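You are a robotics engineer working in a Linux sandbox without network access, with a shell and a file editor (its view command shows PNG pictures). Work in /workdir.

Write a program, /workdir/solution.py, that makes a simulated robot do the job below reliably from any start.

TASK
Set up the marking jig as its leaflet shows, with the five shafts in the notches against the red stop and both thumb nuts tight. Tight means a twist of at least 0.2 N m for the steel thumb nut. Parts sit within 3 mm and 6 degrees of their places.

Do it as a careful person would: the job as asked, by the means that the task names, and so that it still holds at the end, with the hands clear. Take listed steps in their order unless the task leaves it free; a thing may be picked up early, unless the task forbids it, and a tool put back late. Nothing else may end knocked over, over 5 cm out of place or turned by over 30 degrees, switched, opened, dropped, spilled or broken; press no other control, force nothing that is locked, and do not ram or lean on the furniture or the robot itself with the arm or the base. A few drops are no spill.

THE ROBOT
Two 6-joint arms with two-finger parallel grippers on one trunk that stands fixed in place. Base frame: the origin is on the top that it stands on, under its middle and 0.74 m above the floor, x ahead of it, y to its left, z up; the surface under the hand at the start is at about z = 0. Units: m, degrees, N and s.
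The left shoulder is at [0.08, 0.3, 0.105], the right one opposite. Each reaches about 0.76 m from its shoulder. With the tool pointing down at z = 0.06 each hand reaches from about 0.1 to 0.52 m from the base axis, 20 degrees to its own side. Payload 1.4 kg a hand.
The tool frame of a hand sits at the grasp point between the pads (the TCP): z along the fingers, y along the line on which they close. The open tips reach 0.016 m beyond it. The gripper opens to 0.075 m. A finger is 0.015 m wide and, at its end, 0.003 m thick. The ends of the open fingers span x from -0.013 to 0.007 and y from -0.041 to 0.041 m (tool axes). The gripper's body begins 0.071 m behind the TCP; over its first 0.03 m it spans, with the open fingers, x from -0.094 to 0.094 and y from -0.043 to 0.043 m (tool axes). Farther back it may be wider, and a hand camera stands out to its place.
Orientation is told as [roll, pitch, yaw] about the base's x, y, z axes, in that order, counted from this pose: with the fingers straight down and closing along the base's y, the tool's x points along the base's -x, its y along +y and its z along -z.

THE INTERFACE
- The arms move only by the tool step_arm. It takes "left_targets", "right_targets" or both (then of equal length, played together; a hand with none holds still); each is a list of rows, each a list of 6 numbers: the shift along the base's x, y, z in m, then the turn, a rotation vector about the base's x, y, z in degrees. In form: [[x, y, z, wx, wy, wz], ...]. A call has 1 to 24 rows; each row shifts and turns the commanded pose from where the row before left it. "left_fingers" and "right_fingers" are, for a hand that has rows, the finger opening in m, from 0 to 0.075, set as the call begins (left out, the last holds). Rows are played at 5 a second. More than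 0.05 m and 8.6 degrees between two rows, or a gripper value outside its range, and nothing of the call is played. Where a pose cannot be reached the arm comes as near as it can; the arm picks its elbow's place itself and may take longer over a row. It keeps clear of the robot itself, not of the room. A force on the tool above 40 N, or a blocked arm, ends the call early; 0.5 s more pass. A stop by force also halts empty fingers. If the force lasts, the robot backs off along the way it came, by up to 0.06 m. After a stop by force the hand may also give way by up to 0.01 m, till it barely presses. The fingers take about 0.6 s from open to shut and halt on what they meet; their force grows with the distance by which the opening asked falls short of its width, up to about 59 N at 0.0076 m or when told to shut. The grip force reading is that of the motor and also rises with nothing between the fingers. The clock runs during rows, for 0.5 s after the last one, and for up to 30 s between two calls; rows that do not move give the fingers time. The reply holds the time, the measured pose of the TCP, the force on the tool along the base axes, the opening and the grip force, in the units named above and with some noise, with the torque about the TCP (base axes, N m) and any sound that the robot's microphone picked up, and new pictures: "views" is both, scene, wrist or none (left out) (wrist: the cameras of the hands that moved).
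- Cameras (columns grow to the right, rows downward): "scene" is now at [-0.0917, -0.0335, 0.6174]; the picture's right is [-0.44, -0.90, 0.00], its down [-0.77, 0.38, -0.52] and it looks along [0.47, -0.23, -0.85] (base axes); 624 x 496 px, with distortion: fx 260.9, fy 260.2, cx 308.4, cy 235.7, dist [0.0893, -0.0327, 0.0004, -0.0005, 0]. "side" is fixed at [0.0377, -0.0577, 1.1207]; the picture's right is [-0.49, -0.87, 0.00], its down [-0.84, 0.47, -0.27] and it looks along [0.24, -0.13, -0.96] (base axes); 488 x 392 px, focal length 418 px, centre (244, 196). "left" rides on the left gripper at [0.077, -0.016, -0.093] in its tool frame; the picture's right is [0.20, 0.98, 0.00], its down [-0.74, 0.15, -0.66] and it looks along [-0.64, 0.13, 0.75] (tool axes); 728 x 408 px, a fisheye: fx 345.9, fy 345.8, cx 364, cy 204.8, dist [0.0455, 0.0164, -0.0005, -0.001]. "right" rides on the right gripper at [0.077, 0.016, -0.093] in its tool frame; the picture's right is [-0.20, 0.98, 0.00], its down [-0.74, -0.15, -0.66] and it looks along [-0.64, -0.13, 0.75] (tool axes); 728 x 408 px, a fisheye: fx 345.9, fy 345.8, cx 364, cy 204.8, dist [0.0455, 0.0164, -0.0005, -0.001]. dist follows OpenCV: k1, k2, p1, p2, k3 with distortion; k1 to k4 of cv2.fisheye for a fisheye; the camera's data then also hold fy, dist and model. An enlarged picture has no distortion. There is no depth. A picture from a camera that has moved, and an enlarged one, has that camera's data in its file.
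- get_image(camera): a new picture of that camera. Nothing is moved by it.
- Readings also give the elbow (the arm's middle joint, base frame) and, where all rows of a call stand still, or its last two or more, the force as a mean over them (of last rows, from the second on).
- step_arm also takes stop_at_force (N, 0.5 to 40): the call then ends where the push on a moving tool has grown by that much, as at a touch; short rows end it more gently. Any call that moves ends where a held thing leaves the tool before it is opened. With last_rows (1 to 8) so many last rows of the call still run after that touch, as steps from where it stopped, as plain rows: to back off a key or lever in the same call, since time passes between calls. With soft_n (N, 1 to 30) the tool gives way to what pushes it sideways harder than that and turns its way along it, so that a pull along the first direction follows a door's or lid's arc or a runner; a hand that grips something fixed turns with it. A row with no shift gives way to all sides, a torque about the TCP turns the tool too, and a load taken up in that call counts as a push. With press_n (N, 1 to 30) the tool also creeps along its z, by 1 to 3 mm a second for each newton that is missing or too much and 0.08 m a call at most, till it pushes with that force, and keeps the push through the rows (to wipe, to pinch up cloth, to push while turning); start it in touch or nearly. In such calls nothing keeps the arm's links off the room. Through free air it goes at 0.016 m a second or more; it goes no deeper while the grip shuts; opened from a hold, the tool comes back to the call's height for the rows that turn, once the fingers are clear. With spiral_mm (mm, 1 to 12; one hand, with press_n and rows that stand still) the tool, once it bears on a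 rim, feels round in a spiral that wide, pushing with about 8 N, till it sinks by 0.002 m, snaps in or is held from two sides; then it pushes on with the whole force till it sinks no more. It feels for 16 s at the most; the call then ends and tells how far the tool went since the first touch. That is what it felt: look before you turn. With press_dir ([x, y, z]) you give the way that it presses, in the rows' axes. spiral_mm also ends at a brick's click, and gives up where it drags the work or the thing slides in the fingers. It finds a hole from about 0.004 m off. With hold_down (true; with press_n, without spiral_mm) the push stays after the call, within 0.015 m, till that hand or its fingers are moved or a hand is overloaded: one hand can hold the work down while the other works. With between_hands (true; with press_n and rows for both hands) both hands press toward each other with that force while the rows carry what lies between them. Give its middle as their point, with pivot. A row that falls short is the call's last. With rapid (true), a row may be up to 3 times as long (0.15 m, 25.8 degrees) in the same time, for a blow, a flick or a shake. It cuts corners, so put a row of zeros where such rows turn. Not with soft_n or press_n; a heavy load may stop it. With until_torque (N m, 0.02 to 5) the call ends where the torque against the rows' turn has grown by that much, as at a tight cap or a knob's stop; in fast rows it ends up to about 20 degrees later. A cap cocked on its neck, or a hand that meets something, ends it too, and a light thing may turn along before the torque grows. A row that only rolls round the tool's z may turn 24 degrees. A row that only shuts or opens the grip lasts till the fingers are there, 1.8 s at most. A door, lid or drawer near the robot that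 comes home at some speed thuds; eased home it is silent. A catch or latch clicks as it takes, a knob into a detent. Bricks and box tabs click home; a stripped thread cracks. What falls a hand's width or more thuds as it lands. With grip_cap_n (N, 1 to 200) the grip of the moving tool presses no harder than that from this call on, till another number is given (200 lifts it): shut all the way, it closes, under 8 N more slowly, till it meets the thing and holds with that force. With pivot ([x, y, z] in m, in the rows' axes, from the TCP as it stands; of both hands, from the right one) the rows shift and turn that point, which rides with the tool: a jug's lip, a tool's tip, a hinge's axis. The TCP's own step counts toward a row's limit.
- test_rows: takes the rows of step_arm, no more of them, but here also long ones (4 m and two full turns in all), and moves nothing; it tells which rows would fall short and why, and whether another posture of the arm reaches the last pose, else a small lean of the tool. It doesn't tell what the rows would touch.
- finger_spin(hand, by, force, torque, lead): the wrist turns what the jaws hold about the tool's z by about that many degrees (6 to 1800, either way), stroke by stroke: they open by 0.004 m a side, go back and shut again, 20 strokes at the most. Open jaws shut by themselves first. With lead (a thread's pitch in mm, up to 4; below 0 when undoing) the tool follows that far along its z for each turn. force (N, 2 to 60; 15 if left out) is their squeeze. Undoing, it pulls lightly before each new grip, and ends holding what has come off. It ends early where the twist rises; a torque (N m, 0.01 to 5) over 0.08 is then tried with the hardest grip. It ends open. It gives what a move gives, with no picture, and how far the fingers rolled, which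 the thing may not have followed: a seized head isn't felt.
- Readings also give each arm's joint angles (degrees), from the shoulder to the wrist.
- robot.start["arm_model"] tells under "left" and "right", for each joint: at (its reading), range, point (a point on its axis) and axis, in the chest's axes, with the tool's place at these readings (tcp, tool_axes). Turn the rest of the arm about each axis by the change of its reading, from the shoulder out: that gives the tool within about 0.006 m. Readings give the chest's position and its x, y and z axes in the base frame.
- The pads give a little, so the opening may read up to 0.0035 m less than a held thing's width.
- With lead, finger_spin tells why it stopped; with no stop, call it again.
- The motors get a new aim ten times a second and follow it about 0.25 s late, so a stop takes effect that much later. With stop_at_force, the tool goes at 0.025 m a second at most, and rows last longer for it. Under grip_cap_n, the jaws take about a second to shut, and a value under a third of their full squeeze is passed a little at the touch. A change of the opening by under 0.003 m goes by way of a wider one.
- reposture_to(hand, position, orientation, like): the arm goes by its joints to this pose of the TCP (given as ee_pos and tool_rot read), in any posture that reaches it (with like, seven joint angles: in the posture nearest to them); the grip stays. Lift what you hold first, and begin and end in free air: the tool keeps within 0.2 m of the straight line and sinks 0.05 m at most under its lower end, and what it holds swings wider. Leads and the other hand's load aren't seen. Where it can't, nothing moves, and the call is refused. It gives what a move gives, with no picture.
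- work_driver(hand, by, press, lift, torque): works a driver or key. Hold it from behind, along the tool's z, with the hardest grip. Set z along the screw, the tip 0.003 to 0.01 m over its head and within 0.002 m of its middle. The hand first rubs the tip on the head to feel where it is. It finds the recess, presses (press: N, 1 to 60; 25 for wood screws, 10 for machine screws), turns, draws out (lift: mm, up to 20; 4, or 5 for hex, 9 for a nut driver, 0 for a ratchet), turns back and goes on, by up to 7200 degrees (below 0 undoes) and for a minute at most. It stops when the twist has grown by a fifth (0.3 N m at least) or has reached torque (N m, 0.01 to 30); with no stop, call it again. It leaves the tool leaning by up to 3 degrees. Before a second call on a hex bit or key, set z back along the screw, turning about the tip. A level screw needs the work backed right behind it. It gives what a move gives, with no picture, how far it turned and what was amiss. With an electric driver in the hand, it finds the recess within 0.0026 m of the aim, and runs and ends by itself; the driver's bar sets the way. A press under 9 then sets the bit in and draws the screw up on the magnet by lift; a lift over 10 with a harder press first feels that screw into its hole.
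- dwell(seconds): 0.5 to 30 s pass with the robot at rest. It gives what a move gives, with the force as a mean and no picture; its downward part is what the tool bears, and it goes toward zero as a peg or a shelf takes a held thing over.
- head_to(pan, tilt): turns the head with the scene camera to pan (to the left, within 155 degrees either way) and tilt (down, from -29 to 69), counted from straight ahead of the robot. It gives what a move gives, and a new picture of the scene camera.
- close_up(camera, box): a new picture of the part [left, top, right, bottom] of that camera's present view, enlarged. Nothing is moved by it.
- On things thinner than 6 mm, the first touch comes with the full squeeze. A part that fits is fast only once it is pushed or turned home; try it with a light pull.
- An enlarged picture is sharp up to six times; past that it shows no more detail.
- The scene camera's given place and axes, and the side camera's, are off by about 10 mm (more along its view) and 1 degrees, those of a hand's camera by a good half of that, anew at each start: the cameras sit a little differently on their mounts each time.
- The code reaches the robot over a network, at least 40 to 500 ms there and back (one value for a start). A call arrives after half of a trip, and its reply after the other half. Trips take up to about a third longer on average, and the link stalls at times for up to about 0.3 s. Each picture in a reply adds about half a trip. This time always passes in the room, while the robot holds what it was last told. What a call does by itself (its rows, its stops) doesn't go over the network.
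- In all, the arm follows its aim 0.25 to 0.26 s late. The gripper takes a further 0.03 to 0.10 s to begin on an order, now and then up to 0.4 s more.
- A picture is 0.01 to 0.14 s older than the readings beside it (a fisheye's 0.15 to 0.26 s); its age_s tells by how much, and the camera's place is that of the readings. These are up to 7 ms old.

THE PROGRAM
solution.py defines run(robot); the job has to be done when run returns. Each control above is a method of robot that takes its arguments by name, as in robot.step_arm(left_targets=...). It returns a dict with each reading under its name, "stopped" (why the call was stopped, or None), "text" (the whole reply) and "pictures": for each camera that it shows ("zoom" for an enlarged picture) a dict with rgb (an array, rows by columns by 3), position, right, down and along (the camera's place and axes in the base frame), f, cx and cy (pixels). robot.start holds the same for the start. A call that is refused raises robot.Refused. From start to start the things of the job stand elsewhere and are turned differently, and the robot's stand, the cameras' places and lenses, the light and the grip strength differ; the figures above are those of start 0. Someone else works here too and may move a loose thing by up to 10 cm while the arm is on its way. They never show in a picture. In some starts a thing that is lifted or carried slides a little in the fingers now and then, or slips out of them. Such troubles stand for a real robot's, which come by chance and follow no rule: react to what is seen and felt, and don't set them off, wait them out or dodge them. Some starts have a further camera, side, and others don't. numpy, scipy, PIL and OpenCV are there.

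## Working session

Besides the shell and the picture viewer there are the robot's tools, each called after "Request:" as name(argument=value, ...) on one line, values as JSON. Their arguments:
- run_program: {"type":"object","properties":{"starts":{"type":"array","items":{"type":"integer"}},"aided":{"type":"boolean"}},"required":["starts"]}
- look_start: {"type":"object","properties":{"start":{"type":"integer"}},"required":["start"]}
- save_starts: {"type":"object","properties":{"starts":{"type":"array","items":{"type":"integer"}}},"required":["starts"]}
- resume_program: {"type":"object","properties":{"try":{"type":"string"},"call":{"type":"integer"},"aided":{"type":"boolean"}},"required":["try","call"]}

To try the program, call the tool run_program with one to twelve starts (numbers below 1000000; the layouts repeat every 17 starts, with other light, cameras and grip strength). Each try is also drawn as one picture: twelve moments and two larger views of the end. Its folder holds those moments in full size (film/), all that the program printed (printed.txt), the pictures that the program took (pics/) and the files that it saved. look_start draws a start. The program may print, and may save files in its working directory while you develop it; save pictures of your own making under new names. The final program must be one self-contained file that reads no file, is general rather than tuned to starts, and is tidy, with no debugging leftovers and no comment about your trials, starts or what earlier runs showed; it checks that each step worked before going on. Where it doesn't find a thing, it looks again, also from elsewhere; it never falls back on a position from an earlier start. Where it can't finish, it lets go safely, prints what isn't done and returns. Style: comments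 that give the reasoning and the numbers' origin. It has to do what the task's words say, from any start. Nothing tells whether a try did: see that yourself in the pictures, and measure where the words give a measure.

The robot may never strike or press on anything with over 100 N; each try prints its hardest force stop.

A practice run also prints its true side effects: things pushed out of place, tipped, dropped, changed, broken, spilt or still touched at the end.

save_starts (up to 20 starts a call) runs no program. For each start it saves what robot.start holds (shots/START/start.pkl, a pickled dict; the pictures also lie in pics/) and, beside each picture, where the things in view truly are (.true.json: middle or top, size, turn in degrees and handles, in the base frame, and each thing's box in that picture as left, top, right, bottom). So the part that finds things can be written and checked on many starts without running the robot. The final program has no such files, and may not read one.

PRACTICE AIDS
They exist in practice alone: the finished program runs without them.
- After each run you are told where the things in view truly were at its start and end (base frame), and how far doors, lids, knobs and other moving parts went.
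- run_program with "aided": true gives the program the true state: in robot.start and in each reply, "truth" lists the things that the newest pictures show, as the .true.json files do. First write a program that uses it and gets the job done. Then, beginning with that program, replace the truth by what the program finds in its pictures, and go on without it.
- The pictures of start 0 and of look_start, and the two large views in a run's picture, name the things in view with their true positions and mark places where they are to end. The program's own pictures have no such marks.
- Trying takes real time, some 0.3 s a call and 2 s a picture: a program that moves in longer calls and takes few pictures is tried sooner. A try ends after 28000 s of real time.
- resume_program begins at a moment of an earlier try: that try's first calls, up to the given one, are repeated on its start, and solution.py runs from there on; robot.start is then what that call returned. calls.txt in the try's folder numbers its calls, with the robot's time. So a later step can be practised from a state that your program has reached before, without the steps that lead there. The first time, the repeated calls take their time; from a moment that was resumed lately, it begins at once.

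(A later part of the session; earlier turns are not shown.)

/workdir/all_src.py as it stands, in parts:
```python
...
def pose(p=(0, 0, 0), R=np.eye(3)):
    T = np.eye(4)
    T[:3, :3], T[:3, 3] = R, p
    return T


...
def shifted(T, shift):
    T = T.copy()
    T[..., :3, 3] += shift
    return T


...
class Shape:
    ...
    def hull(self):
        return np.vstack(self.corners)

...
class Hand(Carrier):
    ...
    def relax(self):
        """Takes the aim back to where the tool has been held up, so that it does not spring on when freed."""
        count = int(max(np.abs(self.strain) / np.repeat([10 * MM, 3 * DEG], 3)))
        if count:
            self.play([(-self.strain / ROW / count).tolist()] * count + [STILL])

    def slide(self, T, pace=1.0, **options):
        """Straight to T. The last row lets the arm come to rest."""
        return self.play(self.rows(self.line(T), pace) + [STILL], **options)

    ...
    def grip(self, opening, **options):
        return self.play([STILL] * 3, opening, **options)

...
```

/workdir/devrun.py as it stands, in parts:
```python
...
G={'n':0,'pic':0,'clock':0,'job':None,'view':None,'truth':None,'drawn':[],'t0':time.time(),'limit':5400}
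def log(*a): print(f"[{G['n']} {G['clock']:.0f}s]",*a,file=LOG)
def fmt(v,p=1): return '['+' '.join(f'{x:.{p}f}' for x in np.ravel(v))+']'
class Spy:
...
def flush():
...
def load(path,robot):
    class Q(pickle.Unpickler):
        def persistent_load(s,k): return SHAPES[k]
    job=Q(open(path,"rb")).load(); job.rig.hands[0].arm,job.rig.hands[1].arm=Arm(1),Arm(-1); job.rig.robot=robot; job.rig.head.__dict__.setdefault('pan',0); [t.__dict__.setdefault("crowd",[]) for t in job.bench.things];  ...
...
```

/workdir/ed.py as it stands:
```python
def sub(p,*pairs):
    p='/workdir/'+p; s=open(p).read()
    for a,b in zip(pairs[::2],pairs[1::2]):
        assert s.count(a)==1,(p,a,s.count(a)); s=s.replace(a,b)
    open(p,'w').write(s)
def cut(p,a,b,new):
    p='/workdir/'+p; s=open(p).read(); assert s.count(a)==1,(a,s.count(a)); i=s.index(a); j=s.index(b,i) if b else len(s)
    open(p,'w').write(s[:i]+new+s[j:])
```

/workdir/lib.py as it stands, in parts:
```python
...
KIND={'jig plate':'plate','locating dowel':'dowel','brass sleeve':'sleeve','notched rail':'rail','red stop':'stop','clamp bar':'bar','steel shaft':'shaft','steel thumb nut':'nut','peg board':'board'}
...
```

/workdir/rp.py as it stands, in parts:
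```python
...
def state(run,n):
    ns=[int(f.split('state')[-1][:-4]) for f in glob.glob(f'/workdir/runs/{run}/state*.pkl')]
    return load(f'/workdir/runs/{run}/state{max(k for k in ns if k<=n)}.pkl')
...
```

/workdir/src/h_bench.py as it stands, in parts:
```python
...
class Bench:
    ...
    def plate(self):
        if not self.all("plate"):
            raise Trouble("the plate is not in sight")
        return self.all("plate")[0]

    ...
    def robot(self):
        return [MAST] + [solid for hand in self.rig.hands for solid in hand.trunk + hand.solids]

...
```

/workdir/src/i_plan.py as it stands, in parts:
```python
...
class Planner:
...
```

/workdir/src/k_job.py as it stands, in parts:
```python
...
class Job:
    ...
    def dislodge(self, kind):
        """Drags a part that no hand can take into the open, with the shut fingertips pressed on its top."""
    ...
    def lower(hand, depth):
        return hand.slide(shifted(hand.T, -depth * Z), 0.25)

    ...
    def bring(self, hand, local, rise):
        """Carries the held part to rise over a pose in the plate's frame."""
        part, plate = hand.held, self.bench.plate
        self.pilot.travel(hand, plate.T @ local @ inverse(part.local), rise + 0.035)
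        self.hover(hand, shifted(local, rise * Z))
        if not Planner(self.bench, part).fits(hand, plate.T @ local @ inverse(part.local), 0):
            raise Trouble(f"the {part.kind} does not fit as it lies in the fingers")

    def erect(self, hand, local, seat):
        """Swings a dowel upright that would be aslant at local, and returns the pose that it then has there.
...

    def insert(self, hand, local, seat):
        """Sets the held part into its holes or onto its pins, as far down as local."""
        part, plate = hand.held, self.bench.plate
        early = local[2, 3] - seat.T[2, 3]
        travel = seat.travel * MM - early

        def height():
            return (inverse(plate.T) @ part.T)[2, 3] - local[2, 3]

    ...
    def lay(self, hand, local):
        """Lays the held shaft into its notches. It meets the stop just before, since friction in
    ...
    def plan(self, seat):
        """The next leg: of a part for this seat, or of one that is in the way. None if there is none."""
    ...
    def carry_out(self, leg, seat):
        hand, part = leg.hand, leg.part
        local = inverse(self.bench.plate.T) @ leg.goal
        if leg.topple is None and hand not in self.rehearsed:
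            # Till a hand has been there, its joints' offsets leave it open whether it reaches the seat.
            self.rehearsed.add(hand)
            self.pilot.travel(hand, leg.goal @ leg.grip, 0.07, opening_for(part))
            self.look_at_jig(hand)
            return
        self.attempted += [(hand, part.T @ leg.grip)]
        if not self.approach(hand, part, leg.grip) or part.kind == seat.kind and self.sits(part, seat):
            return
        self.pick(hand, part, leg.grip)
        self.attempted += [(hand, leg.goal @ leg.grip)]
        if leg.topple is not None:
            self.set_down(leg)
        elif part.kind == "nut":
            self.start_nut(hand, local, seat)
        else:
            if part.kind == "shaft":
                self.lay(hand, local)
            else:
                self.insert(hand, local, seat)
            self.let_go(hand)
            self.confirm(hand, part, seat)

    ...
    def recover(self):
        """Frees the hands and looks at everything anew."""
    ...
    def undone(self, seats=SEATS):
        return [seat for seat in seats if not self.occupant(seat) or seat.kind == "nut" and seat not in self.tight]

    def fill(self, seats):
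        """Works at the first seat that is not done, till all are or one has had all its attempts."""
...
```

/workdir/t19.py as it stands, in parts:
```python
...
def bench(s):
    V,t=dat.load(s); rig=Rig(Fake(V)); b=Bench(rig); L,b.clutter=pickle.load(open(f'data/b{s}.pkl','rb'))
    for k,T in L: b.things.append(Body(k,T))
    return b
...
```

```bash
cd /workdir; cat rp.py devrun.py dev_solution.py res.sh t75.py lg.sh build.py; cat src/a_geom.py src/d_belief.py
```

```text
"""offline helpers: recorded pictures by call number"""
import json,glob,re,pickle,os
from lib import *
def pics(run):
    d=f'/workdir/runs/{run}'; zs=sorted(glob.glob(d+'/pics/*_zoom.png'),key=lambda f:int(f.split('/')[-1].split('_')[0]))
    calls=[int(l.split()[0]) for l in open(d+'/calls.txt') if 'close_up' in l]
    return dict(zip(calls[-len(zs):],zs))
def loadpic(f):
    j=json.load(open(f[:-4]+'.json')); j['rgb']=cv2.imread(f)[:,:,::-1].copy(); return j
def load(path,robot=None):
    class Q(pickle.Unpickler):
        def persistent_load(s,k): return SHAPES[k]
    job=Q(open(path,"rb")).load(); job.rig.robot=robot
    for t in job.bench.things: t.__dict__.setdefault("verdicts",[]); t.__dict__.setdefault("crowd",[])
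    return job
def state(run,n):
    ns=[int(f.split('state')[-1][:-4]) for f in glob.glob(f'/workdir/runs/{run}/state*.pkl')]
    return load(f'/workdir/runs/{run}/state{max(k for k in ns if k<=n)}.pkl')
def width(run,n):
    w=None
    for l in open(f'/workdir/runs/{run}/log.txt'):
        m=re.match(r'\[(\d+) .* w([\d.]+)',l)
        if m and int(m[1])<=n: w=float(m[2])*MM
    return w
def at(job,run,n,side):
    h=job.rig.hands[side]; p=loadpic(pics(run)[n]); h.width=width(run,n)
    h.arrive(camera_pose(p)@inverse(h.nominal)); return h,View(p,h,h.mount)
def overview(job,run,n):
    """the head overview whose last tile is call n"""
    P=pics(run); head=job.rig.head
    return Overview([loadpic(P[k]) for k in range(n-9,n+1)],head,inverse(head.read))
_load=load
def load(path,robot=None):
    job=_load(path,robot)
    for h,s in zip(job.rig.hands,(1,-1)): h.arm=Arm(s)
    job.rig.head.__dict__.setdefault('pan',0)
    return job
import sys,os,time,pickle,traceback
sys.path.insert(0,'/workdir')
import lib
from lib import *
LOG=open('log.txt','w',buffering=1)
G={'n':0,'pic':0,'clock':0,'job':None,'view':None,'truth':None,'drawn':[],'t0':time.time(),'limit':5400}
def log(*a): print(f"[{G['n']} {G['clock']:.0f}s]",*a,file=LOG)
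def fmt(v,p=1): return '['+' '.join(f'{x:.{p}f}' for x in np.ravel(v))+']'
class Spy:
    def __init__(s,robot): s._r=robot; s.start=robot.start; s.Refused=robot.Refused
    def __getattr__(s,name):
        f=getattr(s._r,name)
        def g(**k):
            if time.time()-G['t0']>G['limit']: raise RuntimeError('dev time limit')
            flush(); r=f(**k); G['n']+=1; G['clock']=r.get('clock',G['clock']) or G['clock']
            if r.get('truth'): G['truth']=r['truth']
            if name!='close_up':
                hs=[h for h in('left','right') if h+'_targets' in k or k.get('hand')==h]
                t=name+' '+' '.join(f"{a}={b}" for a,b in k.items() if not a.endswith('targets'))
                for h in hs:
                    if h+'_targets' in k:
                        R=np.array(k[h+'_targets']); t+=f" {h[0]}{len(R)}{fmt(R.sum(0)*[1e3,1e3,1e3,1,1,1])}"
                    t+=f" ->{fmt(np.array(r[h+'_ee_pos'])*1e3)}{fmt(r[h+'_tool_rot'])} F{fmt(r[h+'_ft_force'],0)} M{fmt(r[h+'_ft_torque'],2)} w{r[h+'_grip_width']*1e3:.1f}"
                if r.get('stopped'): t+=' STOPPED '+str(r['stopped'])
                extra=[l for l in r.get('text','').split('\n') if l.strip() and not l.startswith(('left','right','clock','chest','head pan'))]
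                log('  .',t,' | '.join(extra)[:400])
            return r
        return g
def wrap(cls,name,before=None,after=None):
    f=getattr(cls,name)
    def g(self,*a,**k):
        if before: before(self,*a,**k)
        r=f(self,*a,**k)
        if after: after(r,self,*a,**k)
        return r
    setattr(cls,name,g)
_sight=Bench.sight
def sight(self,view,body,*a,**k):
    T=body.T; L=inverse(view.carrier.T)@T; d=np.sqrt(np.diag(self.belief.between(body,view.carrier)))*U
    seen=_sight(self,view,body,*a,**k); G['view']=view; G['drawn'].append((body,Body(body.kind,seen.T),view.carrier.T@L@inverse(T)))
    G['drawn'][-1][1].T=view.carrier.T@L@inverse(T)@seen.T
    if type(view) is View or seen.support<.6: log(f"    see {body.kind}{'*' if isinstance(body.parent,Hand) else ''} s{seen.support:.2f} n{seen.count} z{seen.surprise:.1f} off{fmt(twist_to(T,seen.T)*U)} sd{fmt(d)}>{fmt(np.sqrt(np.diag(seen.doubt))*U)}")
    return seen
Bench.sight=sight
_view=Hand.view
def flush():
    v=G['view']; job=G['job']
    if v is not None and type(v) is View and job:
        bodies={b:(b if b in job.bench.things else s) for b,s,_ in G['drawn']}
        im=draw(v,list(bodies.values()),job.bench.but(*bodies)); cv2.imwrite(f"k{G['n']:04d}.jpg",im,[1,88])
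        hand=v.carrier; t=f"  look tool{fmt(hand.T[:3,3]*1e3)}"
        if hand.held: t+=f" held{fmt(hand.held.local[:3,3]*1e3)} z{fmt(hand.held.local[:3,2],2)}"
        log(t+truth_text(job,hand.held or G['drawn'][-1][0]))
    G['view']=None; G['drawn']=[]
def truth_text(job,part):
    if part is None or not job.bench.all('plate'): return ''
    job.plate=job.bench.plate
    rel=inverse(job.plate.T)@part.T; t=f" {part.kind}@plate{fmt(rel[:3,3]*1e3)} x{fmt(rel[:3,0],3)} z{fmt(rel[:3,2],3)}"
    tr=G['truth'] or []; P=[x for x in tr if x['name']=='jig plate']; C=[x for x in tr if KIND.get(x['name'])==part.kind]
    if P: G['plate']=P[0]
    if C and 'plate' in G:
        c=min(C,key=lambda x:np.linalg.norm(np.array(x['centre'])-part.at)); Tp=truth_body(G['plate']).T
        if Tp[:3,0]@job.plate.T[:3,0]<0: Tp=Tp@turned(2,np.pi)
        t+=f" TRUE{fmt(apply(inverse(Tp),np.array(c['centre']))*1e3)} tilt{c['tilt']}"
    return t
def save(job,tag):
    r=job.rig.robot; job.rig.robot=None
    class P(pickle.Pickler):
        def persistent_id(s,o):
            if isinstance(o,Shape): return [k for k,v in SHAPES.items() if v is o][0]
    with open(f"state{G['n']}.pkl",'wb') as f: P(f).dump(job)
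    job.rig.robot=r; log('SAVED',tag)
def load(path,robot):
    class Q(pickle.Unpickler):
        def persistent_load(s,k): return SHAPES[k]
    job=Q(open(path,"rb")).load(); job.rig.hands[0].arm,job.rig.hands[1].arm=Arm(1),Arm(-1); job.rig.robot=robot; job.rig.head.__dict__.setdefault('pan',0); [t.__dict__.setdefault("crowd",[]) for t in job.bench.things]; G['job']=job; G['n']=int(path.split('state')[-1][:-4]); return job
def tiltof(T): return round(np.degrees(np.arccos(np.clip(-T[2,2],-1,1))))
def on_leg(job,leg,*a):
    save(job,'leg'); log(f"LEG {leg.part.kind} {leg.hand.name} cost{leg.cost:.1f} last={leg.topple is None} from{fmt(leg.part.at*1e3,0)} tilt{tiltof(leg.part.T@leg.grip)} to{fmt(leg.goal[:3,3]*1e3,0)} tilt{tiltof(leg.goal@leg.grip)} grip{fmt(leg.grip[:3,3]*1e3,0)} cpu{time.process_time():.0f}")
wrap(Job,'carry_out',on_leg)
wrap(Job,'tighten',lambda job,*a:save(job,'tighten'))
wrap(Job,'recover',lambda job,*a:save(job,'recover'))
wrap(Job,'wring',None,lambda r,*a:log(f'WRING {r:.2f}'))
wrap(Job,'sits',None,lambda r,job,part,seat:log(f'SITS {r} {misfit(part,job.bench.plate.T@seat.T)*1e3:.1f}') if misfit(part,job.bench.plate.T@seat.T)<.01 else 0)
for n in ('pick','insert','lay','set_down','let_go','survey','seek','unload','recover','tighten','start_nut','confirm'):
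    if hasattr(Job,n): wrap(Job,n,(lambda n:lambda *a,**k:log(n.upper()))(n))
def on_chart(r,b,view):
    rgb=view.rgb; view.rgb=rgb.clip(0,255).astype('u1'); im=draw(view,b.things,b.but(*b.things)); view.rgb=rgb
    cv2.imwrite(f"s{G['n']:04d}.jpg",im,[1,85]); log('THINGS',' '.join(f"{t.kind}{fmt(t.at*1e3,0)}" for t in b.things))
wrap(Bench,'chart',None,on_chart)
wrap(Hand,'calibrate',None,lambda r,h:log('CAL',h.name,r,fmt(twist_to(h.nominal,h.mount)*U)))
def dbg(what,*a):
    if what=='orient': log(f"    orient share{a[0]} fit{a[1]:.2f} s{a[2].support:.2f} n{a[2].count} z{a[2].surprise:.1f} off{fmt(a[3]*U)} {','.join(t.kind[:2] for t in a[4])}")
    elif what=='identify': log('    identify',' '.join(f"{m:.2f}({o:.2f})@{np.degrees(np.arccos(T[2,2].clip(-1,1))):.0f}" for m,T,o in sorted(a[0],key=lambda x:-x[0])[:7]))
    elif what=='found':
        if G.get('lastkind')!=a[0]: G['k']=0
        G['lastkind']=a[0]; G['k']+=1
        if G['k']<=KINDS[a[0]].count+1: log(f"    cand {a[0]} {a[1]:.2f} s{a[2].support:.2f} {fmt(a[2].T[:3,3]*1e3,0)} z{fmt(a[2].T[:3,2],2)}")
lib.DEBUG=dbg
_init=Trouble.__init__
def tinit(s,*a): log('TROUBLE',*a); Exception.__init__(s,*a)
Trouble.__init__=tinit

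def main(robot,state=None):
    job=load(state,Spy(robot)) if state else Job(Spy(robot)); G['job']=job
    try:
        if state and any(t.seat and t.kind=='bar' for t in job.bench.things):
            if job.fill(SEATS): job.tight.remove(SEATS[-2]); job.fill(SEATS)
        else: job.work()
        job.finish(); flush()
        save(job,'end'); print('undone',[s.kind for s in job.undone()])
    except Exception:
        log(traceback.format_exc()); print(traceback.format_exc()[-600:])

import fcntl,ctypes
_survey=Job.survey
def survey(self,*a,**k):
    self.pilot.fold(*self.rig.hands)
    with open(f'/tmp/survey{os.getpid()%5}.lock','w') as f:
        try: return _survey(self,*a,**k)
        finally:
            flush(); ctypes.CDLL('libc.so.6').malloc_trim(0)
Job.survey=survey

def _print(*a):
    if sys.exc_info()[0] not in (None,Trouble): log('TROUBLE CRASH',traceback.format_exc()); print('CRASH')
    print(*a)
lib.print=_print
def inject(p,robot,tighten=False):
    import random
    rng=random.Random(int(abs(robot.start['left_ee_pos'][0]+robot.start['right_ee_pos'][2])*1e5)+G.get('seed',0))
    _travel=Pilot.travel; _play=Rig.play; _unload=Job.unload
    def travel(self,hand,*a,**k):
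        G['drop']=hand if hand.held and not G.get('unloading') and rng.random()<p else None
        if hand.held and hand.held.kind=='bar' and not G.get('unloading') and not G.get('bar'): G['bar']=1; G['drop']=hand
        try: return _travel(self,hand,*a,**k)
        finally: G['drop']=None
    def unload(self,hand):
        G['unloading']=True
        try: return _unload(self,hand)
        finally: G['unloading']=False
    def play(self,rows,opening=None,**options):
        hand=G.get('drop')
        if hand in rows and len(rows[hand])>4:
            r=rows[hand]; k=rng.randrange(1,len(r)-2); k=max(k,int(.6*len(r))) if hand.held.kind=='bar' and len(r)>8 else k; G['drop']=None
            _play(self,{hand:r[:k]}); log('INJECT',hand.held.kind,fmt(hand.held.at*1e3,0))
            _play(self,{hand:r[k:k+2]},hand.width+0.02); _play(self,{hand:[STILL]*3},0)
            raise Trouble('dropped')
        return _play(self,rows,opening,**options)
    Pilot.travel=travel; Rig.play=play; Job.unload=unload
    if not tighten: Job.tighten=lambda self,nut,seat:self.tight.add(seat)
import sys; sys.path.insert(0,'/workdir')
from devrun import *
Job.ATTEMPTS=8
def run(robot): main(robot)
#!/bin/bash
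# res.sh run n: solution.py that resumes the dev run from state n
cat > /workdir/solution.py <<F
import sys; sys.path.insert(0,'/workdir')
from devrun import *
Job.ATTEMPTS=8
def run(robot): main(robot,'/workdir/runs/$1/state$2.pkl')
F
from rp import *
import sys,lib,time
run,n0,cnt=sys.argv[1],int(sys.argv[2]),int(sys.argv[3])
job=state(run,n0); b=job.bench; head=job.rig.head
for h in job.rig.hands:
    if h.held: b.remove(h.held); h.held=None
    h.q=FOLDED; h.update()
for t in b.loose:
    if len(sys.argv)>4 and t.kind==sys.argv[4]: b.disbelieve(t)
heads=[(int(l.split()[0]),l) for l in open(f'runs/{run}/calls.txt') if 'head_to' in l]
scenes=sorted(glob.glob(f'runs/{run}/pics/*_scene.json'),key=lambda f:int(f.split('/')[-1].split('_')[0]))[1:]
lib.DEBUG=lambda w,*a: print('   ',w,a[0],f'{a[1]:.2f} s{a[2].support:.2f}',a[2].T[:3,3]*1e3) if w=='found' and a[1]>.4 else 0
for (n,l),f in [(n,f) for n,f in zip(heads,scenes) if n[0]>n0][:cnt]:
    R=camera_pose(json.load(open(f))); pan=round(np.degrees(np.arctan2(R[1,2],R[0,2]))/35)*35
    if pan!=head.pan: b.belief.loosen(head,spread(6,.1))
    head.read,head.pan=R,pan; head.update(); v=overview(job,run,n+10); t0=time.time(); b.survey(v,KINDS if pan==0 else ('plate','bar'))
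    print(n,pan,' '.join(f'{t.kind}{np.round(t.at*1e3)}' for t in b.things if not t.seat and t.kind!='leaflet'),sum(bool(t.seat) for t in b.things),round(time.time()-t0))
b.chart(v)
for seat in job.undone()[:1]:
    try:
        leg=job.plan(seat); print(leg.cost,leg.hand.name,leg.part.kind,leg.part.at*1e3,leg.grip[:3,3]*1e3,leg.topple is None,leg.part.crowd)
    except Trouble as e: print(e)
#!/bin/bash
# lg.sh run from to [grep-v] [width]: log lines by call number
awk -v a=$2 -v b=$3 '{n=substr($1,2)+0; if(n>=a&&n<=b)print}' /workdir/runs/$1/log.txt | sed -e 's/ sd\[[^>]*>.*//' -e 's/step_arm //' -e 's/ x\[[^]]*\]//' -e 's/ cpu[0-9.]*//' -e 's/000000[0-9]*//' -e 's/ press_dir=\[0, 0, -1\]//' -e 's/\[0.0 0.0 0.0 0.0 0.0 0.0\]//' -e 's/ [0-9]*s\] */] /' -e 's/; the commanded pose is now the measured one//' -e 's/\(left\|right\)_fingers/f/' -e 's/ | .*//' | grep -v "${4:-@@@}" | cut -c1-${5:-190}
import glob,re,sys
s=''.join(open(f).read() for f in sorted(glob.glob('/workdir/src/*.py')))
s=''.join(l for l in s.splitlines(True) if 'DEBUG' not in l)
head=open('/workdir/head.txt').read()
open(sys.argv[1] if len(sys.argv)>1 else '/workdir/solution.py','w').write(head+s)
compile(head+s,'solution','exec')
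print(len((head+s).splitlines()),'lines; long:',[i+1 for i,l in enumerate((head+s).splitlines()) if len(l)>120])
import collections
import contextlib
import functools
import itertools
from typing import NamedTuple

import cv2
import numpy as np
from scipy import ndimage
from scipy.spatial import ConvexHull
from scipy.spatial.transform import Rotation

MM = 0.001
DEG = np.pi / 180
X, Y, Z = np.eye(3)


# ---------------------------------------------------------------------------
# Poses: 4 x 4 matrices. A twist is a shift and a rotation vector in base axes,
# the turn taken about the pose's own origin, just as in a row of step_arm.
# ---------------------------------------------------------------------------

def unit(v):
    return v / (np.linalg.norm(v, axis=-1, keepdims=True) + 1e-12)


def turn(vector):
    return cv2.Rodrigues(np.asarray(vector, float))[0]


def turn_vector(R):
    return Rotation.from_matrix(R).as_rotvec()


def turn_between(a, b):
    """The least rotation that takes the unit vector a to b."""
    axis = np.cross(a, b)
    if np.linalg.norm(axis) < 1e-9:
        axis = np.cross(a, X if abs(a[0]) < 0.9 else Y)
    return turn(unit(axis) * np.arccos(np.clip(a @ b, -1, 1)))


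def pose(p=(0, 0, 0), R=np.eye(3)):
    T = np.eye(4)
    T[:3, :3], T[:3, 3] = R, p
    return T


def inverse(T):
    return pose(-T[:3, :3].T @ T[:3, 3], T[:3, :3].T)


def apply(T, points):
    """The points under one pose, or under each of a stack of poses."""
    if T.ndim > 2:
        return points @ T[..., :3, :3].swapaxes(-1, -2) + T[..., None, :3, 3]
    return points @ T[:3, :3].T + T[:3, 3]


def twisted(T, twist):
    return pose(T[:3, 3] + twist[:3], turn(twist[3:]) @ T[:3, :3])


def shifted(T, shift):
    T = T.copy()
    T[..., :3, 3] += shift
    return T


def turned(axis, angle):
    """Poses that turn about the x, y or z axis (0, 1, 2) by each angle."""
    T = np.tile(np.eye(4), (*np.shape(angle), 1, 1))
    a, b = (axis + 1) % 3, (axis + 2) % 3
    T[..., a, a] = T[..., b, b] = np.cos(angle)
    T[..., b, a], T[..., a, b] = np.sin(angle), -np.sin(angle)
    return T


def twist_to(A, B):
    return np.r_[B[:3, 3] - A[:3, 3], turn_vector(B[:3, :3] @ A[:3, :3].T)]


def spread(shift, angle, axes=np.eye(3)):
    """Covariance of a twist from its deviations (mm, degrees) along the given axes."""
    sigma = np.r_[np.ones(3) * shift * MM, np.ones(3) * angle * DEG]
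    A = np.kron(np.eye(2), axes)
    return A @ np.diag(sigma ** 2) @ A.T


def carry_over(R, lever):
    """Takes a twist in the axes R to base axes, and to a point that lies lever away."""
    A = np.kron(np.eye(2), R)
    A[:3, 3:] = np.cross(R.T, lever).T
    return A


# ---------------------------------------------------------------------------
# Belief: one Kalman filter over the poses of all things and over the errors of
# the head and the arms. A picture tells where a thing is from a camera; the
# filter shares that out, so every look also calibrates the arm that took it.
# ---------------------------------------------------------------------------

class Belief:
    SIZE = 240    # room for two arms, the head and some thirty things

    def __init__(self):
        self.P = np.zeros((self.SIZE, self.SIZE))
        self.members = []

    def enrol(self, member, doubt):
        """Gives member this covariance, and no ties to what was known before."""
        if member not in self.members:
            taken = [i for other in self.members for i in other.slots]
            member.slots = np.setdiff1d(np.arange(self.SIZE), taken)[:len(doubt)]
            self.members.append(member)
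        self.P[member.slots] = self.P[:, member.slots] = 0
        self.loosen(member, doubt)

    def drop(self, member):
        self.members.remove(member)

    def loosen(self, member, doubt):
        self.P[np.ix_(member.slots, member.slots)] += doubt

    def rehang(self, body, parent, doubt):
        """From now on body rides on parent (None: the bench), give or take doubt (base axes)."""
        T, motion = body.T, body.motion(body.at)
        if parent:
            motion = motion - parent.motion(body.at)
        if parent is not body.parent:
            body.verdicts, body.crowd = [], []
        body.parent, body.T = parent, T
        into = carry_over(body.frame[:3, :3].T, np.zeros(3))
        change = np.eye(self.SIZE)
        change[body.slots] = into @ motion
        self.P = change @ self.P @ change.T
        self.loosen(body, into @ doubt @ into.T)

    def between(self, body, carrier):
        """The covariance of body's pose as carrier has it."""
        link = body.motion(body.at) - carrier.motion(body.at)
        return link @ self.P @ link.T

    def learn(self, body, carrier, twist, before, after):
        """Takes in that body lies twist off, with its covariance down from before to after."""
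        link = body.motion(body.at) - carrier.motion(body.at)
        gain = self.P @ link.T @ np.linalg.inv(before)
        self.P -= gain @ (before - after) @ gain.T
        self.P = (self.P + self.P.T) / 2
        change = gain @ twist
        for member in self.members:
            member.nudge(change[member.slots])


class Body:
    """A thing with a shape. It stands on the bench or rides on a parent: a hand or another body."""

    def __init__(self, kind, T, parent=None):
        self.kind, self.shape, self.parent = kind, SHAPES[kind], parent
        self.T, self.slots = T, None
        self.seat = None      # the seat in the jig in which it has been seen to sit
        self.verdicts = []    # for each look since it came to lie here, how well each way of lying fitted
        self.handled = False  # whether fingers have felt it, so that it is no mere look-alike
        self.crowd = []       # the round things that the fingers may roll aside to get at it

    @property
    def frame(self):
        return self.parent.T if self.parent else np.eye(4)

    @property
    def T(self):
        return self.frame @ self.local

    @T.setter
    def T(self, T):
        self.local = inverse(self.frame) @ T

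    @property
    def at(self):
        return self.T[:3, 3]

    def nudge(self, change):
        self.local = twisted(self.local, change)

    def motion(self, point):
        """The twist that each of the filter's numbers gives to this body, taken at point."""
        motion = self.parent.motion(point) if self.parent else np.zeros((6, Belief.SIZE))
        motion[:, self.slots] += carry_over(self.frame[:3, :3], point - self.at)
        return motion


class Solid(NamedTuple):
    """A part of the robot: it hides things and is in the way, but is not looked for."""
    shape: Shape
    T: np.ndarray


class Carrier:
    """What a camera rides on. update() sets its true pose T, and the basis: how T moves with its errors."""

    def __init__(self, belief, sigmas):
        self.belief, self.errors = belief, np.zeros(len(sigmas))
        self.T, self.basis = np.eye(4), np.zeros((6, len(sigmas)))
        belief.enrol(self, np.diag(np.square(sigmas)))

    def update(self):
        raise NotImplementedError

    def nudge(self, change):
        self.errors += change
        self.update()

    def motion(self, point):
        motion = np.zeros((6, Belief.SIZE))
        motion[:, self.slots] = carry_over(np.eye(3), point - self.T[:3, 3]) @ self.basis
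        return motion

    def forget(self, share, sigmas):
        """The last errors (as many as sigmas) belong to one posture: a move loses a share of them."""
        slots, kept = self.slots[-len(sigmas):], np.sqrt(1 - share)
        self.errors[-len(sigmas):] *= kept
        self.belief.P[slots] *= kept
        self.belief.P[:, slots] *= kept
        self.belief.P[slots, slots] += share * np.square(sigmas)
```

```bash
cd /workdir; cat src/c_shapes.py; cat head.txt; diff old/src_036/k_job.py src/k_job.py
```

```text
# The sizes were measured by laying these models over enlarged pictures.
HOLES = [(-45, 53), (45, 53)]
STUDS = [(-104, -5), (104, -5)]
PIN_ROWS = (19, -29)
BOARD_HOLES = list(itertools.product((-58, 58), (-28, 28)))
PLATE_TOP, STUD_TOP = 16, 66


def plate_shape():
    shape = Shape().box(244, 134, 2.2, PLATE_TOP)
    for x, y in HOLES:
        shape.ring(x, y, PLATE_TOP, 6).ring(x, y, PLATE_TOP, 4.1)
    for x, y in itertools.product((-81, 81), PIN_ROWS):
        shape.rod(x, y, PLATE_TOP, 28.5, 3, (None, 1.5))
    for x, y in STUDS:
        shape.rod(x, y, PLATE_TOP, STUD_TOP, 3.9, (None, 1.3))
    return shape


def board_shape():
    """It has holes for the dowels at one end and pegs at the other; room is left for pegs at both."""
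    shape = Shape().box(168, 104, 0.7, 14)
    for y in (-28, 28):
        shape.rod(0, y, 14, 21.5, 3.4, (None, 0))
    for x, y in BOARD_HOLES:
        shape.block((x - 2.5, x + 2.5), (y - 2.5, y + 2.5), (14, 21))
    return shape


def leaflet_shape():
    """An A3 sheet that leans back by 30 degrees from its lower edge, with a frame printed 8.4 mm inside."""
    section = [(0, 0), (0, 2), (148, 259), (152, 257), (152, 0)]
    shape = Shape().solid([(x, y, z) for x, z in section for y in (-210, 210)])
    for inset in (0, 8.4):
        corners = [(297, 210 - inset), (inset, 210 - inset), (inset, inset - 210), (297, inset - 210)]
        shape.line(*[(0.5 * up, y, 2.1 + 0.866 * up) for up, y in corners])
    return shape


@functools.cache
def fingers_shape(opening):
    """Two pointed wedges, so many mm apart. Their far sides (-x) flare out toward the motor.

    Each section gives z, the x of the far side and the thickness, as seen and as felt against a stud.
    """
    sections = [(15.8, -4.3, 2.8), (1.7, -16.6, 5.3), (-11.4, -30, 7.6), (-42, -66, 20.4), (-50, -92, 23.2),
                (-62, -94, 25)]
    seen = [(-16.6, 0, 1.7), (-4.3, 0, 15.6), (6.6, 0, 15.8), (6.6, 2.8, 15.8), (6.7, 7.6, -11.4),
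            (6.8, 22.8, -47.8)]
    shape = Shape()
    for side in (-1, 1):
        shape.line(*[(x, side * (y + opening / 2), z) for x, y, z in seen])
        for pair in itertools.pairwise(sections):
            shape.solid([(x, side * (y + opening / 2), z) for z, far, thick in pair
                         for x, y in itertools.product((far, 6.7), (0, thick))])
    return shape


class Seat(NamedTuple):
    kind: str
    place: tuple     # of the part's middle in the plate's frame, in mm
    travel: float    # how many mm the part goes straight down after it first meets the jig

    @property
    def T(self):
        return pose(np.array(self.place) * MM) @ turned(0, np.pi / 2 * (self.kind == "shaft"))


SEATS = [    # in the order of the leaflet's steps 2 to 8; step 1, the plate, is in place
    *[Seat("dowel", (x, y, 22), 11) for x, y in HOLES],
    Seat("stop", (0, 53, 30), 23),
    *[Seat("rail", (0, y, 27), 13) for y in PIN_ROWS],
    *[Seat("sleeve", (x, y, 31.5), 50) for x, y in STUDS],
    *[Seat("shaft", (x, -4.2, 39.8), 5) for x in NOTCHES],
    Seat("bar", (0, -5, 51.3), 19),
    *[Seat("nut", (x, y, 66.8), 7) for x, y in STUDS],
]

SHAPES = {
    "plate": plate_shape(),
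    "board": board_shape(),
    "rack": Shape().box(168, 78, 0.7, 4).comb(168, 30, 38, 4, 17.5, 6).comb(168, -38, -30, 4, 17.5, 6),
    "stop": Shape().box(160, 15, -14, 14),
    "rail": Shape().comb(180, -8, 8, -11, 11, 7).ring(-81, 0, 11, 4.2).ring(81, 0, 11, 4.2),
    "bar": Shape().box(232, 20.1, -4, 5.5).block((-80, 80), (-8, 8), (-6, -4)),    # a pad bears on the shafts
    "shaft": Shape().rod(0, 0, -50, 50, 6, (1, 1)),
    "dowel": Shape().rod(0, 0, -16.4, 16.4, 4, (0.4, 0.4)),    # 34 long, but its ends are domed
    "sleeve": Shape().rod(0, 0, -15.5, 15.5, 9, (0.4, 0.4)),
    "nut": Shape().rod(0, 0, -1.5, 9.5, 12.8).rod(0, 0, -9.5, -1.5, 7.5),
    "leaflet": leaflet_shape(),
    # The robot's own parts, rounded up.
    "palm": Shape().block((-96, 8), (-45, 45), (-200, -62)),
    "camera": Shape().block((8, 96), (-42, 42), (-125, -69)),
    "wrist": Shape().block((-104, 16), (-55, 55), (-290, -200)),
    "elbow": Shape().block((-50, 50), (-50, 50), (-50, 50)),
    "foot": Shape().block((-38, 38), (-104, 104), (0, 2)),
    "turret": Shape().block((-42, 48), (-36, 36), (0, 136)),
    # What the robot keeps its hand out of, around its turret and foot; test_rows tells where.
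    "sweep": Shape().rod(0, 0, 0, 118, 66).rod(0, 0, 0, 126, 52).rod(0, 0, 0, 138, 38).solid(
        [(x, side * y, z) for x in (-44, 44) for side in (-1, 1) for y, z in ((110, 0), (110, 20), (70, 70))]),
    "upper arm": Shape().block((-32, 32), (-36, 36), (-30, 300)),
    "mast": Shape().rod(12, 0, 0, 25, 54).solid(
        [(x + dx, y, z) for x, z in ((10, 25), (-90, 450)) for dx in (-32, 32) for y in (-32, 32)]),
}
for end, face in itertools.product((-1, 1), repeat=2):
    SHAPES["stop"].ring(45 * end, 0, 14 * face, 4.5)
    SHAPES["bar"].ring(104 * end, 0, 1 + 5 * face, 5)
for face in (-1, 1):
    SHAPES["sleeve"].ring(0, 0, 15.5 * face, 4.6)
    SHAPES["nut"].ring(0, 0, 9.5 * face, 5)
"""Sets up the marking jig as its leaflet shows.

The head finds every part by laying a model of its edges over enlarged pictures. For each seat
of the jig, in the leaflet's order, a planner then picks the part, the hand and the grip. The
hands' cameras guide the grasp and the fit, and check the result. Whatever goes wrong, the hands
are emptied, the bench is looked at anew, and the work goes on from what is seen.
"""
99c99
<         if part.kind == "nut":
---
>         if part.kind == "nut" or part.kind == "dowel" and self.bench.losses["dowel"]:
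121c121
<                 hand.play(hand.rows([raised(hand, part.T @ grip, 25 * MM)]) + [STILL])
---
>                 self.pilot.descend(hand, part.T @ grip, 25 * MM)
174c174
<         hand.held = part
---
>         hand.held, part.handled = part, True
202a203,224
>     def dislodge(self, kind):
>         """Drags a part that no hand can take into the open, with the shut fingertips pressed on its top."""
>         for part in [part for part in self.bench.loose if part.kind == kind and not self.waits(part)]:
>             if tug := Planner(self.bench, part).tug():
>                 hand, touch, shift = tug[0], inverse(part.T) @ tug[1], tug[2]
>                 self.attempted += [(hand, part.T @ touch)]
>                 self.pilot.travel(hand, part.T @ touch, 0.06, opening_for(part))
>                 self.look_at(hand, part)
>                 hand.grip(0)
>                 self.pilot.descend(hand, part.T @ touch, 10 * MM)
>                 hand.settle(shifted(part.T @ touch, 3 * MM * Z), 2 * MM)
>                 force = 3 if kind in RODS else 10    # the pads must grip better than the bench does under the weight
>                 self.press(hand, force)
>                 hand.play(hand.rows(hand.line(shifted(hand.T, shift)), 0.1), press_n=force, press_dir=DOWNWARD)
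>                 hand.relax()
>                 hand.play(hand.rows(plumb(hand, hand.T, 0, 35 * MM)[1:], 0.6) + [STILL])
>                 part.T, part.handled, self.bench.stale = shifted(part.T, 0.7 * shift), True, True
>                 self.belief.rehang(part, None, spread((8, 8, 0.3), (0.3, 0.3, 5)))
>                 return
>             self.bench.disbelieve(part)    # it may be a look-alike that keeps the true one from being sought
>         raise Trouble(f"no hand can get at a {kind}")
> 
236a259,269
>     def erect(self, hand, local, seat):
>         """Swings a dowel upright that would be aslant at local, and returns the pose that it then has there.
> 
>         Its end is set into the mouth of its hole, and the hand pushes its top over that. Under a
>         light grip, some 2 N at its end turn it between the pads.
>         """
>         dowel, plate = hand.held, self.bench.plate
>         local = local if local[2, 2] > 0 else local @ turned(0, np.pi)
>         upright = twisted(local @ PINCH, np.r_[0, 0, 0, unit(np.cross(local[:3, 2], Z)) * np.arccos(local[2, 2])])
>         return upright
> 
361c394
<         hand.play(hand.rows([raised(hand, nut.T @ grip, 25 * MM)]) + [STILL])
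---
>         self.pilot.descend(hand, nut.T @ grip, 25 * MM)
385a419,422
>     def waits(self, part):
>         """Whether a loose part lies at some seat of its kind."""
>         return any(seat.kind == part.kind and misfit(part, self.bench.plate.T @ seat.T) < 10 * MM for seat in SEATS)
> 
387c424
<         """The next leg: of a part for this seat, or of one that is in the way."""
---
>         """The next leg: of a part for this seat, or of one that is in the way. None if there is none."""
394,395c431
<         waiting = [part for part in strays if part in wanted and any(
<             other.kind == part.kind and misfit(part, bench.plate.T @ other.T) < 10 * MM for other in SEATS)]
---
>         waiting = [part for part in wanted if self.waits(part)]
409,414c445
<         if bench.embolden(wanted):
<             return self.plan(seat)
<         for part in wanted:    # what is out of reach may be a look-alike that keeps the true one from being sought
<             if part not in waiting:
<                 bench.disbelieve(part)
<         raise Trouble(f"no hand can get at a {seat.kind}")
---
>         return self.plan(seat) if bench.embolden(wanted) else None
502a534,535
>                 elif leg := self.plan(seat):
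>                     self.carry_out(leg, seat)
504c537
<                     self.carry_out(self.plan(seat), seat)
---
>                     self.dislodge(seat.kind)
```

```bash
cd /workdir; for s in 216 32 218; do echo == $s; grep -E 'LEG|TROUBLE|INJECT' runs/036_start$s/log.txt | cut -c1-170 | head -24; ls runs/036_start$s/state*.pkl | sed 's/.*state//;s/.pkl//' | sort -n | tr '\n' ' '; done
```

```text
== 216
[20 16s] LEG dowel left cost0.0 last=True from[419 363 20] tilt1 to[227 37 22] tilt0 grip[-0 1 18] cpu72
[23 58s] LEG dowel left cost0.0 last=True from[419 363 20] tilt1 to[226 37 22] tilt0 grip[-0 1 18] cpu73
[44 93s] LEG dowel left cost0.0 last=True from[474 355 20] tilt0 to[315 35 22] tilt0 grip[-1 0 18] cpu76
[55 116s] INJECT dowel [375 89 68]
[57 119s] TROUBLE dropped
[70 127s] LEG dowel left cost0.1 last=True from[375 90 16] tilt5 to[315 35 22] tilt0 grip[-1 1 18] cpu86
[73 149s] TROUBLE the dowel is not where it was
[86 158s] TROUBLE no hand can get at a dowel
[97 177s] LEG dowel left cost0.1 last=True from[375 90 16] tilt5 to[315 35 22] tilt0 grip[-0 1 18] cpu109
[100 200s] TROUBLE the dowel is not where it was
[113 211s] LEG dowel left cost15.8 last=False from[383 91 4] tilt4 to[210 110 4] tilt0 grip[-13 0 11] cpu122
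[132 262s] LEG dowel right cost13.3 last=False from[209 109 3] tilt0 to[330 -270 4] tilt0 grip[-14 0 12] cpu127
[157 313s] TROUBLE no hand can get at a dowel
[170 327s] TROUBLE no hand can get at a dowel
[181 345s] TROUBLE no hand can get at a dowel
[192 362s] LEG dowel left cost0.1 last=True from[186 420 22] tilt5 to[314 35 22] tilt0 grip[-1 0 18] cpu163
[195 383s] TROUBLE the dowel is not where it was
[207 391s] TROUBLE no hand can get at a dowel
[218 410s] TROUBLE no hand can get at a dowel
0 20 23 44 57 70 73 86 97 100 113 132 157 170 181 192 195 207 218 == 32
[20 16s] LEG dowel left cost0.0 last=True from[385 183 21] tilt1 to[212 -43 22] tilt0 grip[1 1 18] cpu68
[23 60s] LEG dowel left cost0.0 last=True from[385 183 21] tilt1 to[212 -43 22] tilt0 grip[0 1 18] cpu70
[35 82s] INJECT dowel [242 -23 76]
[37 85s] TROUBLE dropped
[53 101s] LEG dowel left cost0.1 last=True from[441 190 21] tilt7 to[212 -43 22] tilt8 grip[1 2 18] cpu76
[76 151s] LEG dowel left cost2.5 last=True from[401 67 20] tilt7 to[301 -30 22] tilt7 grip[-3 2 24] cpu80
[81 162s] LEG nut left cost0.1 last=False from[407 84 24] tilt7 to[490 280 9] tilt7 grip[-0 1 13] cpu87
[100 209s] LEG dowel left cost0.1 last=True from[405 80 21] tilt6 to[301 -30 22] tilt7 grip[1 1 18] cpu100
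[102 217s] TROUBLE the dowel is not where it was
[115 227s] LEG dowel left cost16.7 last=False from[239 -7 4] tilt1 to[170 10 4] tilt0 grip[-13 -0 9] cpu107
[133 270s] TROUBLE no hand can get at a dowel
[146 283s] TROUBLE no hand can get at a dowel
[157 296s] TROUBLE no hand can get at a dowel
[168 312s] LEG dowel right cost0.0 last=True from[224 16 32] tilt1 to[301 -30 22] tilt0 grip[-0 -1 18] cpu130
[171 330s] LEG dowel right cost0.0 last=True from[224 16 32] tilt1 to[301 -30 22] tilt0 grip[-0 -1 18] cpu131
[173 334s] TROUBLE the dowel is not where it was
[186 344s] LEG dowel right cost0.0 last=True from[230 19 34] tilt2 to[301 -30 22] tilt0 grip[-1 -1 18] cpu138
[195 373s] TROUBLE the fingers are 0 mm apart on the dowel
[210 385s] LEG dowel left cost22.4 last=False from[467 82 17] tilt8 to[140 90 4] tilt8 grip[-14 0 10] cpu147
[213 408s] TROUBLE the dowel is not where it was
[248 445s] TROUBLE no hand can get at a dowel
0 20 23 37 53 76 81 100 102 115 133 146 157 168 171 173 186 197 210 213 248 == 218
[20 13s] LEG dowel left cost0.4 last=True from[414 191 21] tilt8 to[377 -81 21] tilt7 grip[0 -0 18] cpu73
[24 56s] LEG dowel left cost0.9 last=True from[414 191 21] tilt8 to[377 -81 21] tilt8 grip[0 -0 18] cpu74
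[50 95s] LEG dowel left cost2.6 last=True from[469 187 20] tilt37 to[379 -171 21] tilt37 grip[2 6 22] cpu78
[61 113s] INJECT dowel [484 86 71]
[63 116s] TROUBLE dropped
[77 125s] LEG dowel right cost2.2 last=True from[484 87 30] tilt37 to[378 -171 21] tilt37 grip[-5 -3 16] cpu85
[80 140s] LEG dowel right cost2.2 last=True from[484 87 30] tilt37 to[378 -171 21] tilt37 grip[-4 -3 16] cpu86
[93 159s] INJECT dowel [420 -113 88]
[95 161s] TROUBLE dropped
[108 169s] LEG dowel right cost0.0 last=True from[418 -105 16] tilt4 to[378 -171 22] tilt0 grip[-1 -0 18] cpu93
[126 202s] TROUBLE the move was stopped: stopped in row 3 (right hand): the held thing left the tool; the commanded pose is now the measured one
[141 215s] TROUBLE no hand can get at a dowel
[152 225s] TROUBLE no hand can get at a dowel
[163 234s] TROUBLE no hand can get at a dowel
[174 243s] LEG dowel left cost18.6 last=False from[409 386 4] tilt2 to[190 -110 4] tilt0 grip[-13 -0 9] cpu119
[177 260s] TROUBLE the dowel is not where it was
[190 270s] TROUBLE no hand can get at a dowel
[201 280s] LEG dowel left cost14.8 last=True from[119 164 14] tilt38 to[377 -171 22] tilt52 grip[-12 0 17] cpu132
[204 297s] LEG dowel left cost9.9 last=False from[123 162 14] tilt40 to[180 20 16] tilt52 grip[-10 0 19] cpu136
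[208 306s] TROUBLE no hand can get at a dowel
0 20 24 50 63 77 80 95 108 126 141 152 163 174 177 190 201 204 210 
```

```bash
cd /workdir; cat > e5.py <<'EOF'
from ed import *
cut('src/k_job.py','    def erect(self','    def insert(self','''    def erect(self, hand, local, seat):
        """Fits a dowel that is aslant at local: its end is set into the mouth of its hole, and its top pushed over that.

        Under a light grip, some 2 N at its end turn it between the pads. The soft arm wants 8 mm more for them.
        """
        axis, half = local[:3, 2] * np.sign(local[2, 2]), SHAPES["dowel"].hull[:, 2].max()
        self.bring(hand, pose(np.r_[seat.place[:2], PLATE_TOP] * MM + half * axis, local[:3, :3]), 8 * MM)
        self.lower(hand, 14 * MM)
        hand.grip(0, grip_cap_n=5)
        across = -(half + PINCH[2, 3] + 12 * MM) * self.bench.plate.T[:3, :2] @ axis[:2]
        try:
            hand.slide(shifted(hand.T, across), 0.1)
            hand.relax()
        finally:
            hand.grip(0, grip_cap_n=200)
        hand.held.T = self.bench.plate.T @ seat.T

''')
sub('src/k_job.py','''                self.lay(hand, local)
            else:''','''                self.lay(hand, local)
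            elif part.kind == "dowel" and abs(local[2, 2]) < 0.9:
                self.erect(hand, local, seat)
            else:''')
sub('rp.py',"    job.rig.head.__dict__.setdefault('pan',0)\n","    job.rig.head.__dict__.setdefault('pan',0); job.bench.__dict__.setdefault('losses',collections.defaultdict(list)); [t.__dict__.setdefault('handled',False) for t in job.bench.things]\n")
sub('devrun.py',"G['job']=job; G['n']=int(path","job.bench.__dict__.setdefault('losses',collections.defaultdict(list)); [t.__dict__.setdefault('handled',False) for t in job.bench.things]; G['job']=job; G['n']=int(path")
sub('devrun.py',"('pick','insert',","('pick','erect','dislodge','insert',")
EOF
cat ed.py; python3 e5.py; grep -n "def erect" -A22 src/k_job.py
cat > t76.py <<'EOF'
from rp import *
import sys,time
for run,n in (('036_start216',113),('036_start32',115)):
    job=state(run,n); seat=job.undone()[0]; t0=time.time()
    leg=job.plan(seat); print(run,leg.cost,leg.hand.name,leg.part.kind,leg.part.at*1e3,leg.grip[:3,3]*1e3,leg.topple is None,'goal',leg.goal[:3,2],leg.goal[:3,3]*1e3,'tool',(leg.goal@leg.grip)[:3,2],(leg.part.T@leg.grip)[:3,2],time.time()-t0)
    for k in ('bar','stop','dowel'):
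        for p in job.bench.loose:
            if p.kind==k:
                t0=time.time(); t=Planner(job.bench,p).tug(); print(k,p.at*1e3,t and (t[0].name,t[1][:3,3]*1e3,t[1][:3,2],t[2]*1e3),time.time()-t0)
EOF
OMP_NUM_THREADS=1 python3 t76.py
```

```text
def sub(p,*pairs):
    p='/workdir/'+p; s=open(p).read()
    for a,b in zip(pairs[::2],pairs[1::2]):
        assert s.count(a)==1,(p,a,s.count(a)); s=s.replace(a,b)
    open(p,'w').write(s)
def cut(p,a,b,new):
    p='/workdir/'+p; s=open(p).read(); assert s.count(a)==1,(a,s.count(a)); i=s.index(a); j=s.index(b,i) if b else len(s)
    open(p,'w').write(s[:i]+new+s[j:])
259:    def erect(self, hand, local, seat):
260-        """Fits a dowel that is aslant at local: its end is set into the mouth of its hole, and its top pushed over that.
261-
262-        Under a light grip, some 2 N at its end turn it between the pads. The soft arm wants 8 mm more for them.
263-        """
264-        axis, half = local[:3, 2] * np.sign(local[2, 2]), SHAPES["dowel"].hull[:, 2].max()
265-        self.bring(hand, pose(np.r_[seat.place[:2], PLATE_TOP] * MM + half * axis, local[:3, :3]), 8 * MM)
266-        self.lower(hand, 14 * MM)
267-        hand.grip(0, grip_cap_n=5)
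268-        across = -(half + PINCH[2, 3] + 12 * MM) * self.bench.plate.T[:3, :2] @ axis[:2]
269-        try:
270-            hand.slide(shifted(hand.T, across), 0.1)
271-            hand.relax()
272-        finally:
273-            hand.grip(0, grip_cap_n=200)
274-        hand.held.T = self.bench.plate.T @ seat.T
275-
276-    def insert(self, hand, local, seat):
277-        """Sets the held part into its holes or onto its pins, as far down as local."""
278-        part, plate = hand.held, self.bench.plate
279-        early = local[2, 3] - seat.T[2, 3]
280-        travel = seat.travel * MM - early
281-
036_start216 6.602577171686855 left dowel [382.64  91.26   3.99] [-12.78   0.01  14.46] True goal [ 0.49 -0.52  0.7 ] [310.06  40.01  24.82] tool [ 0.34 -0.37 -0.87] [-0.19 -0.06 -0.98] 2.520500659942627
bar [456.36  -5.27   5.96] ('right', array([453.47,  -8.17,  27.17]), array([ 0.18,  0.18, -0.97]), array([-21.21,  21.21,   0.  ])) 0.13410711288452148
stop [ 431.18 -229.12   12.94] ('right', array([ 431.18, -229.12,   42.98]), array([ 0.,  0., -1.]), array([-15.  ,  25.98,   0.  ])) 0.11520504951477051
dowel [382.64  91.26   3.99] ('left', array([382.64,  91.26,  24.81]), array([ 0.,  0., -1.]), array([-30.,   0.,   0.])) 0.09436964988708496
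036_start32 9.781337770122331 left dowel [238.55  -6.67   4.05] [-13.5  -0.    9. ] False goal [0. 1. 0.] [140.  70.   4.] tool [ 0. -0. -1.] [ 0.   -0.02 -1.  ] 1.814687967300415
bar [ 438.76 -218.51    5.27] ('right', array([ 438.76, -218.51,   26.8 ]), array([ 0.,  0., -1.]), array([-7.76, 28.98,  0.  ])) 0.09768199920654297
stop [ 309.02 -235.52   13.69] ('right', array([ 309.02, -235.52,   43.86]), array([ 0.,  0., -1.]), array([-25.98,  15.  ,   0.  ])) 0.09748387336730957
dowel [238.55  -6.67   4.05] ('left', array([238.55,  -6.67,  24.18]), array([ 0.,  0., -1.]), array([-28.98,   7.76,   0.  ])) 0.10556864738464355
```

```bash
cd /workdir; cat > solution.py <<'EOF'
import sys; sys.path.insert(0,'/workdir')
from devrun import *
Job.ATTEMPTS=8
def run(robot):
    c=robot.start['clock']
    path={211:'036_start216/state113',227:'036_start32/state115'}[min((211,227),key=lambda k:abs(k-c))]
    job=load(f'/workdir/runs/{path}.pkl',Spy(robot))
    def where(name): log('WHERE',[(x['name'],fmt(np.array(x['centre'])*1e3),x.get('tilt')) for x in G['truth'] or [] if KIND.get(x['name'])==name])
    try:
        job.bench.losses['dowel'].append(np.array([.375,.089,.068]) if c<220 else np.array([.242,-.023,.076]))
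        job.fill(SEATS[:2]); where('dowel')
        for kind in ('bar','stop'):
            job.recover(); where(kind)
            try: job.dislodge(kind)
            except Trouble: pass
        job.recover(); where('bar'); where('stop'); flush()
    except Exception:
        log(traceback.format_exc()); print(traceback.format_exc()[-600:])
EOF
```

```text
(no output)
```

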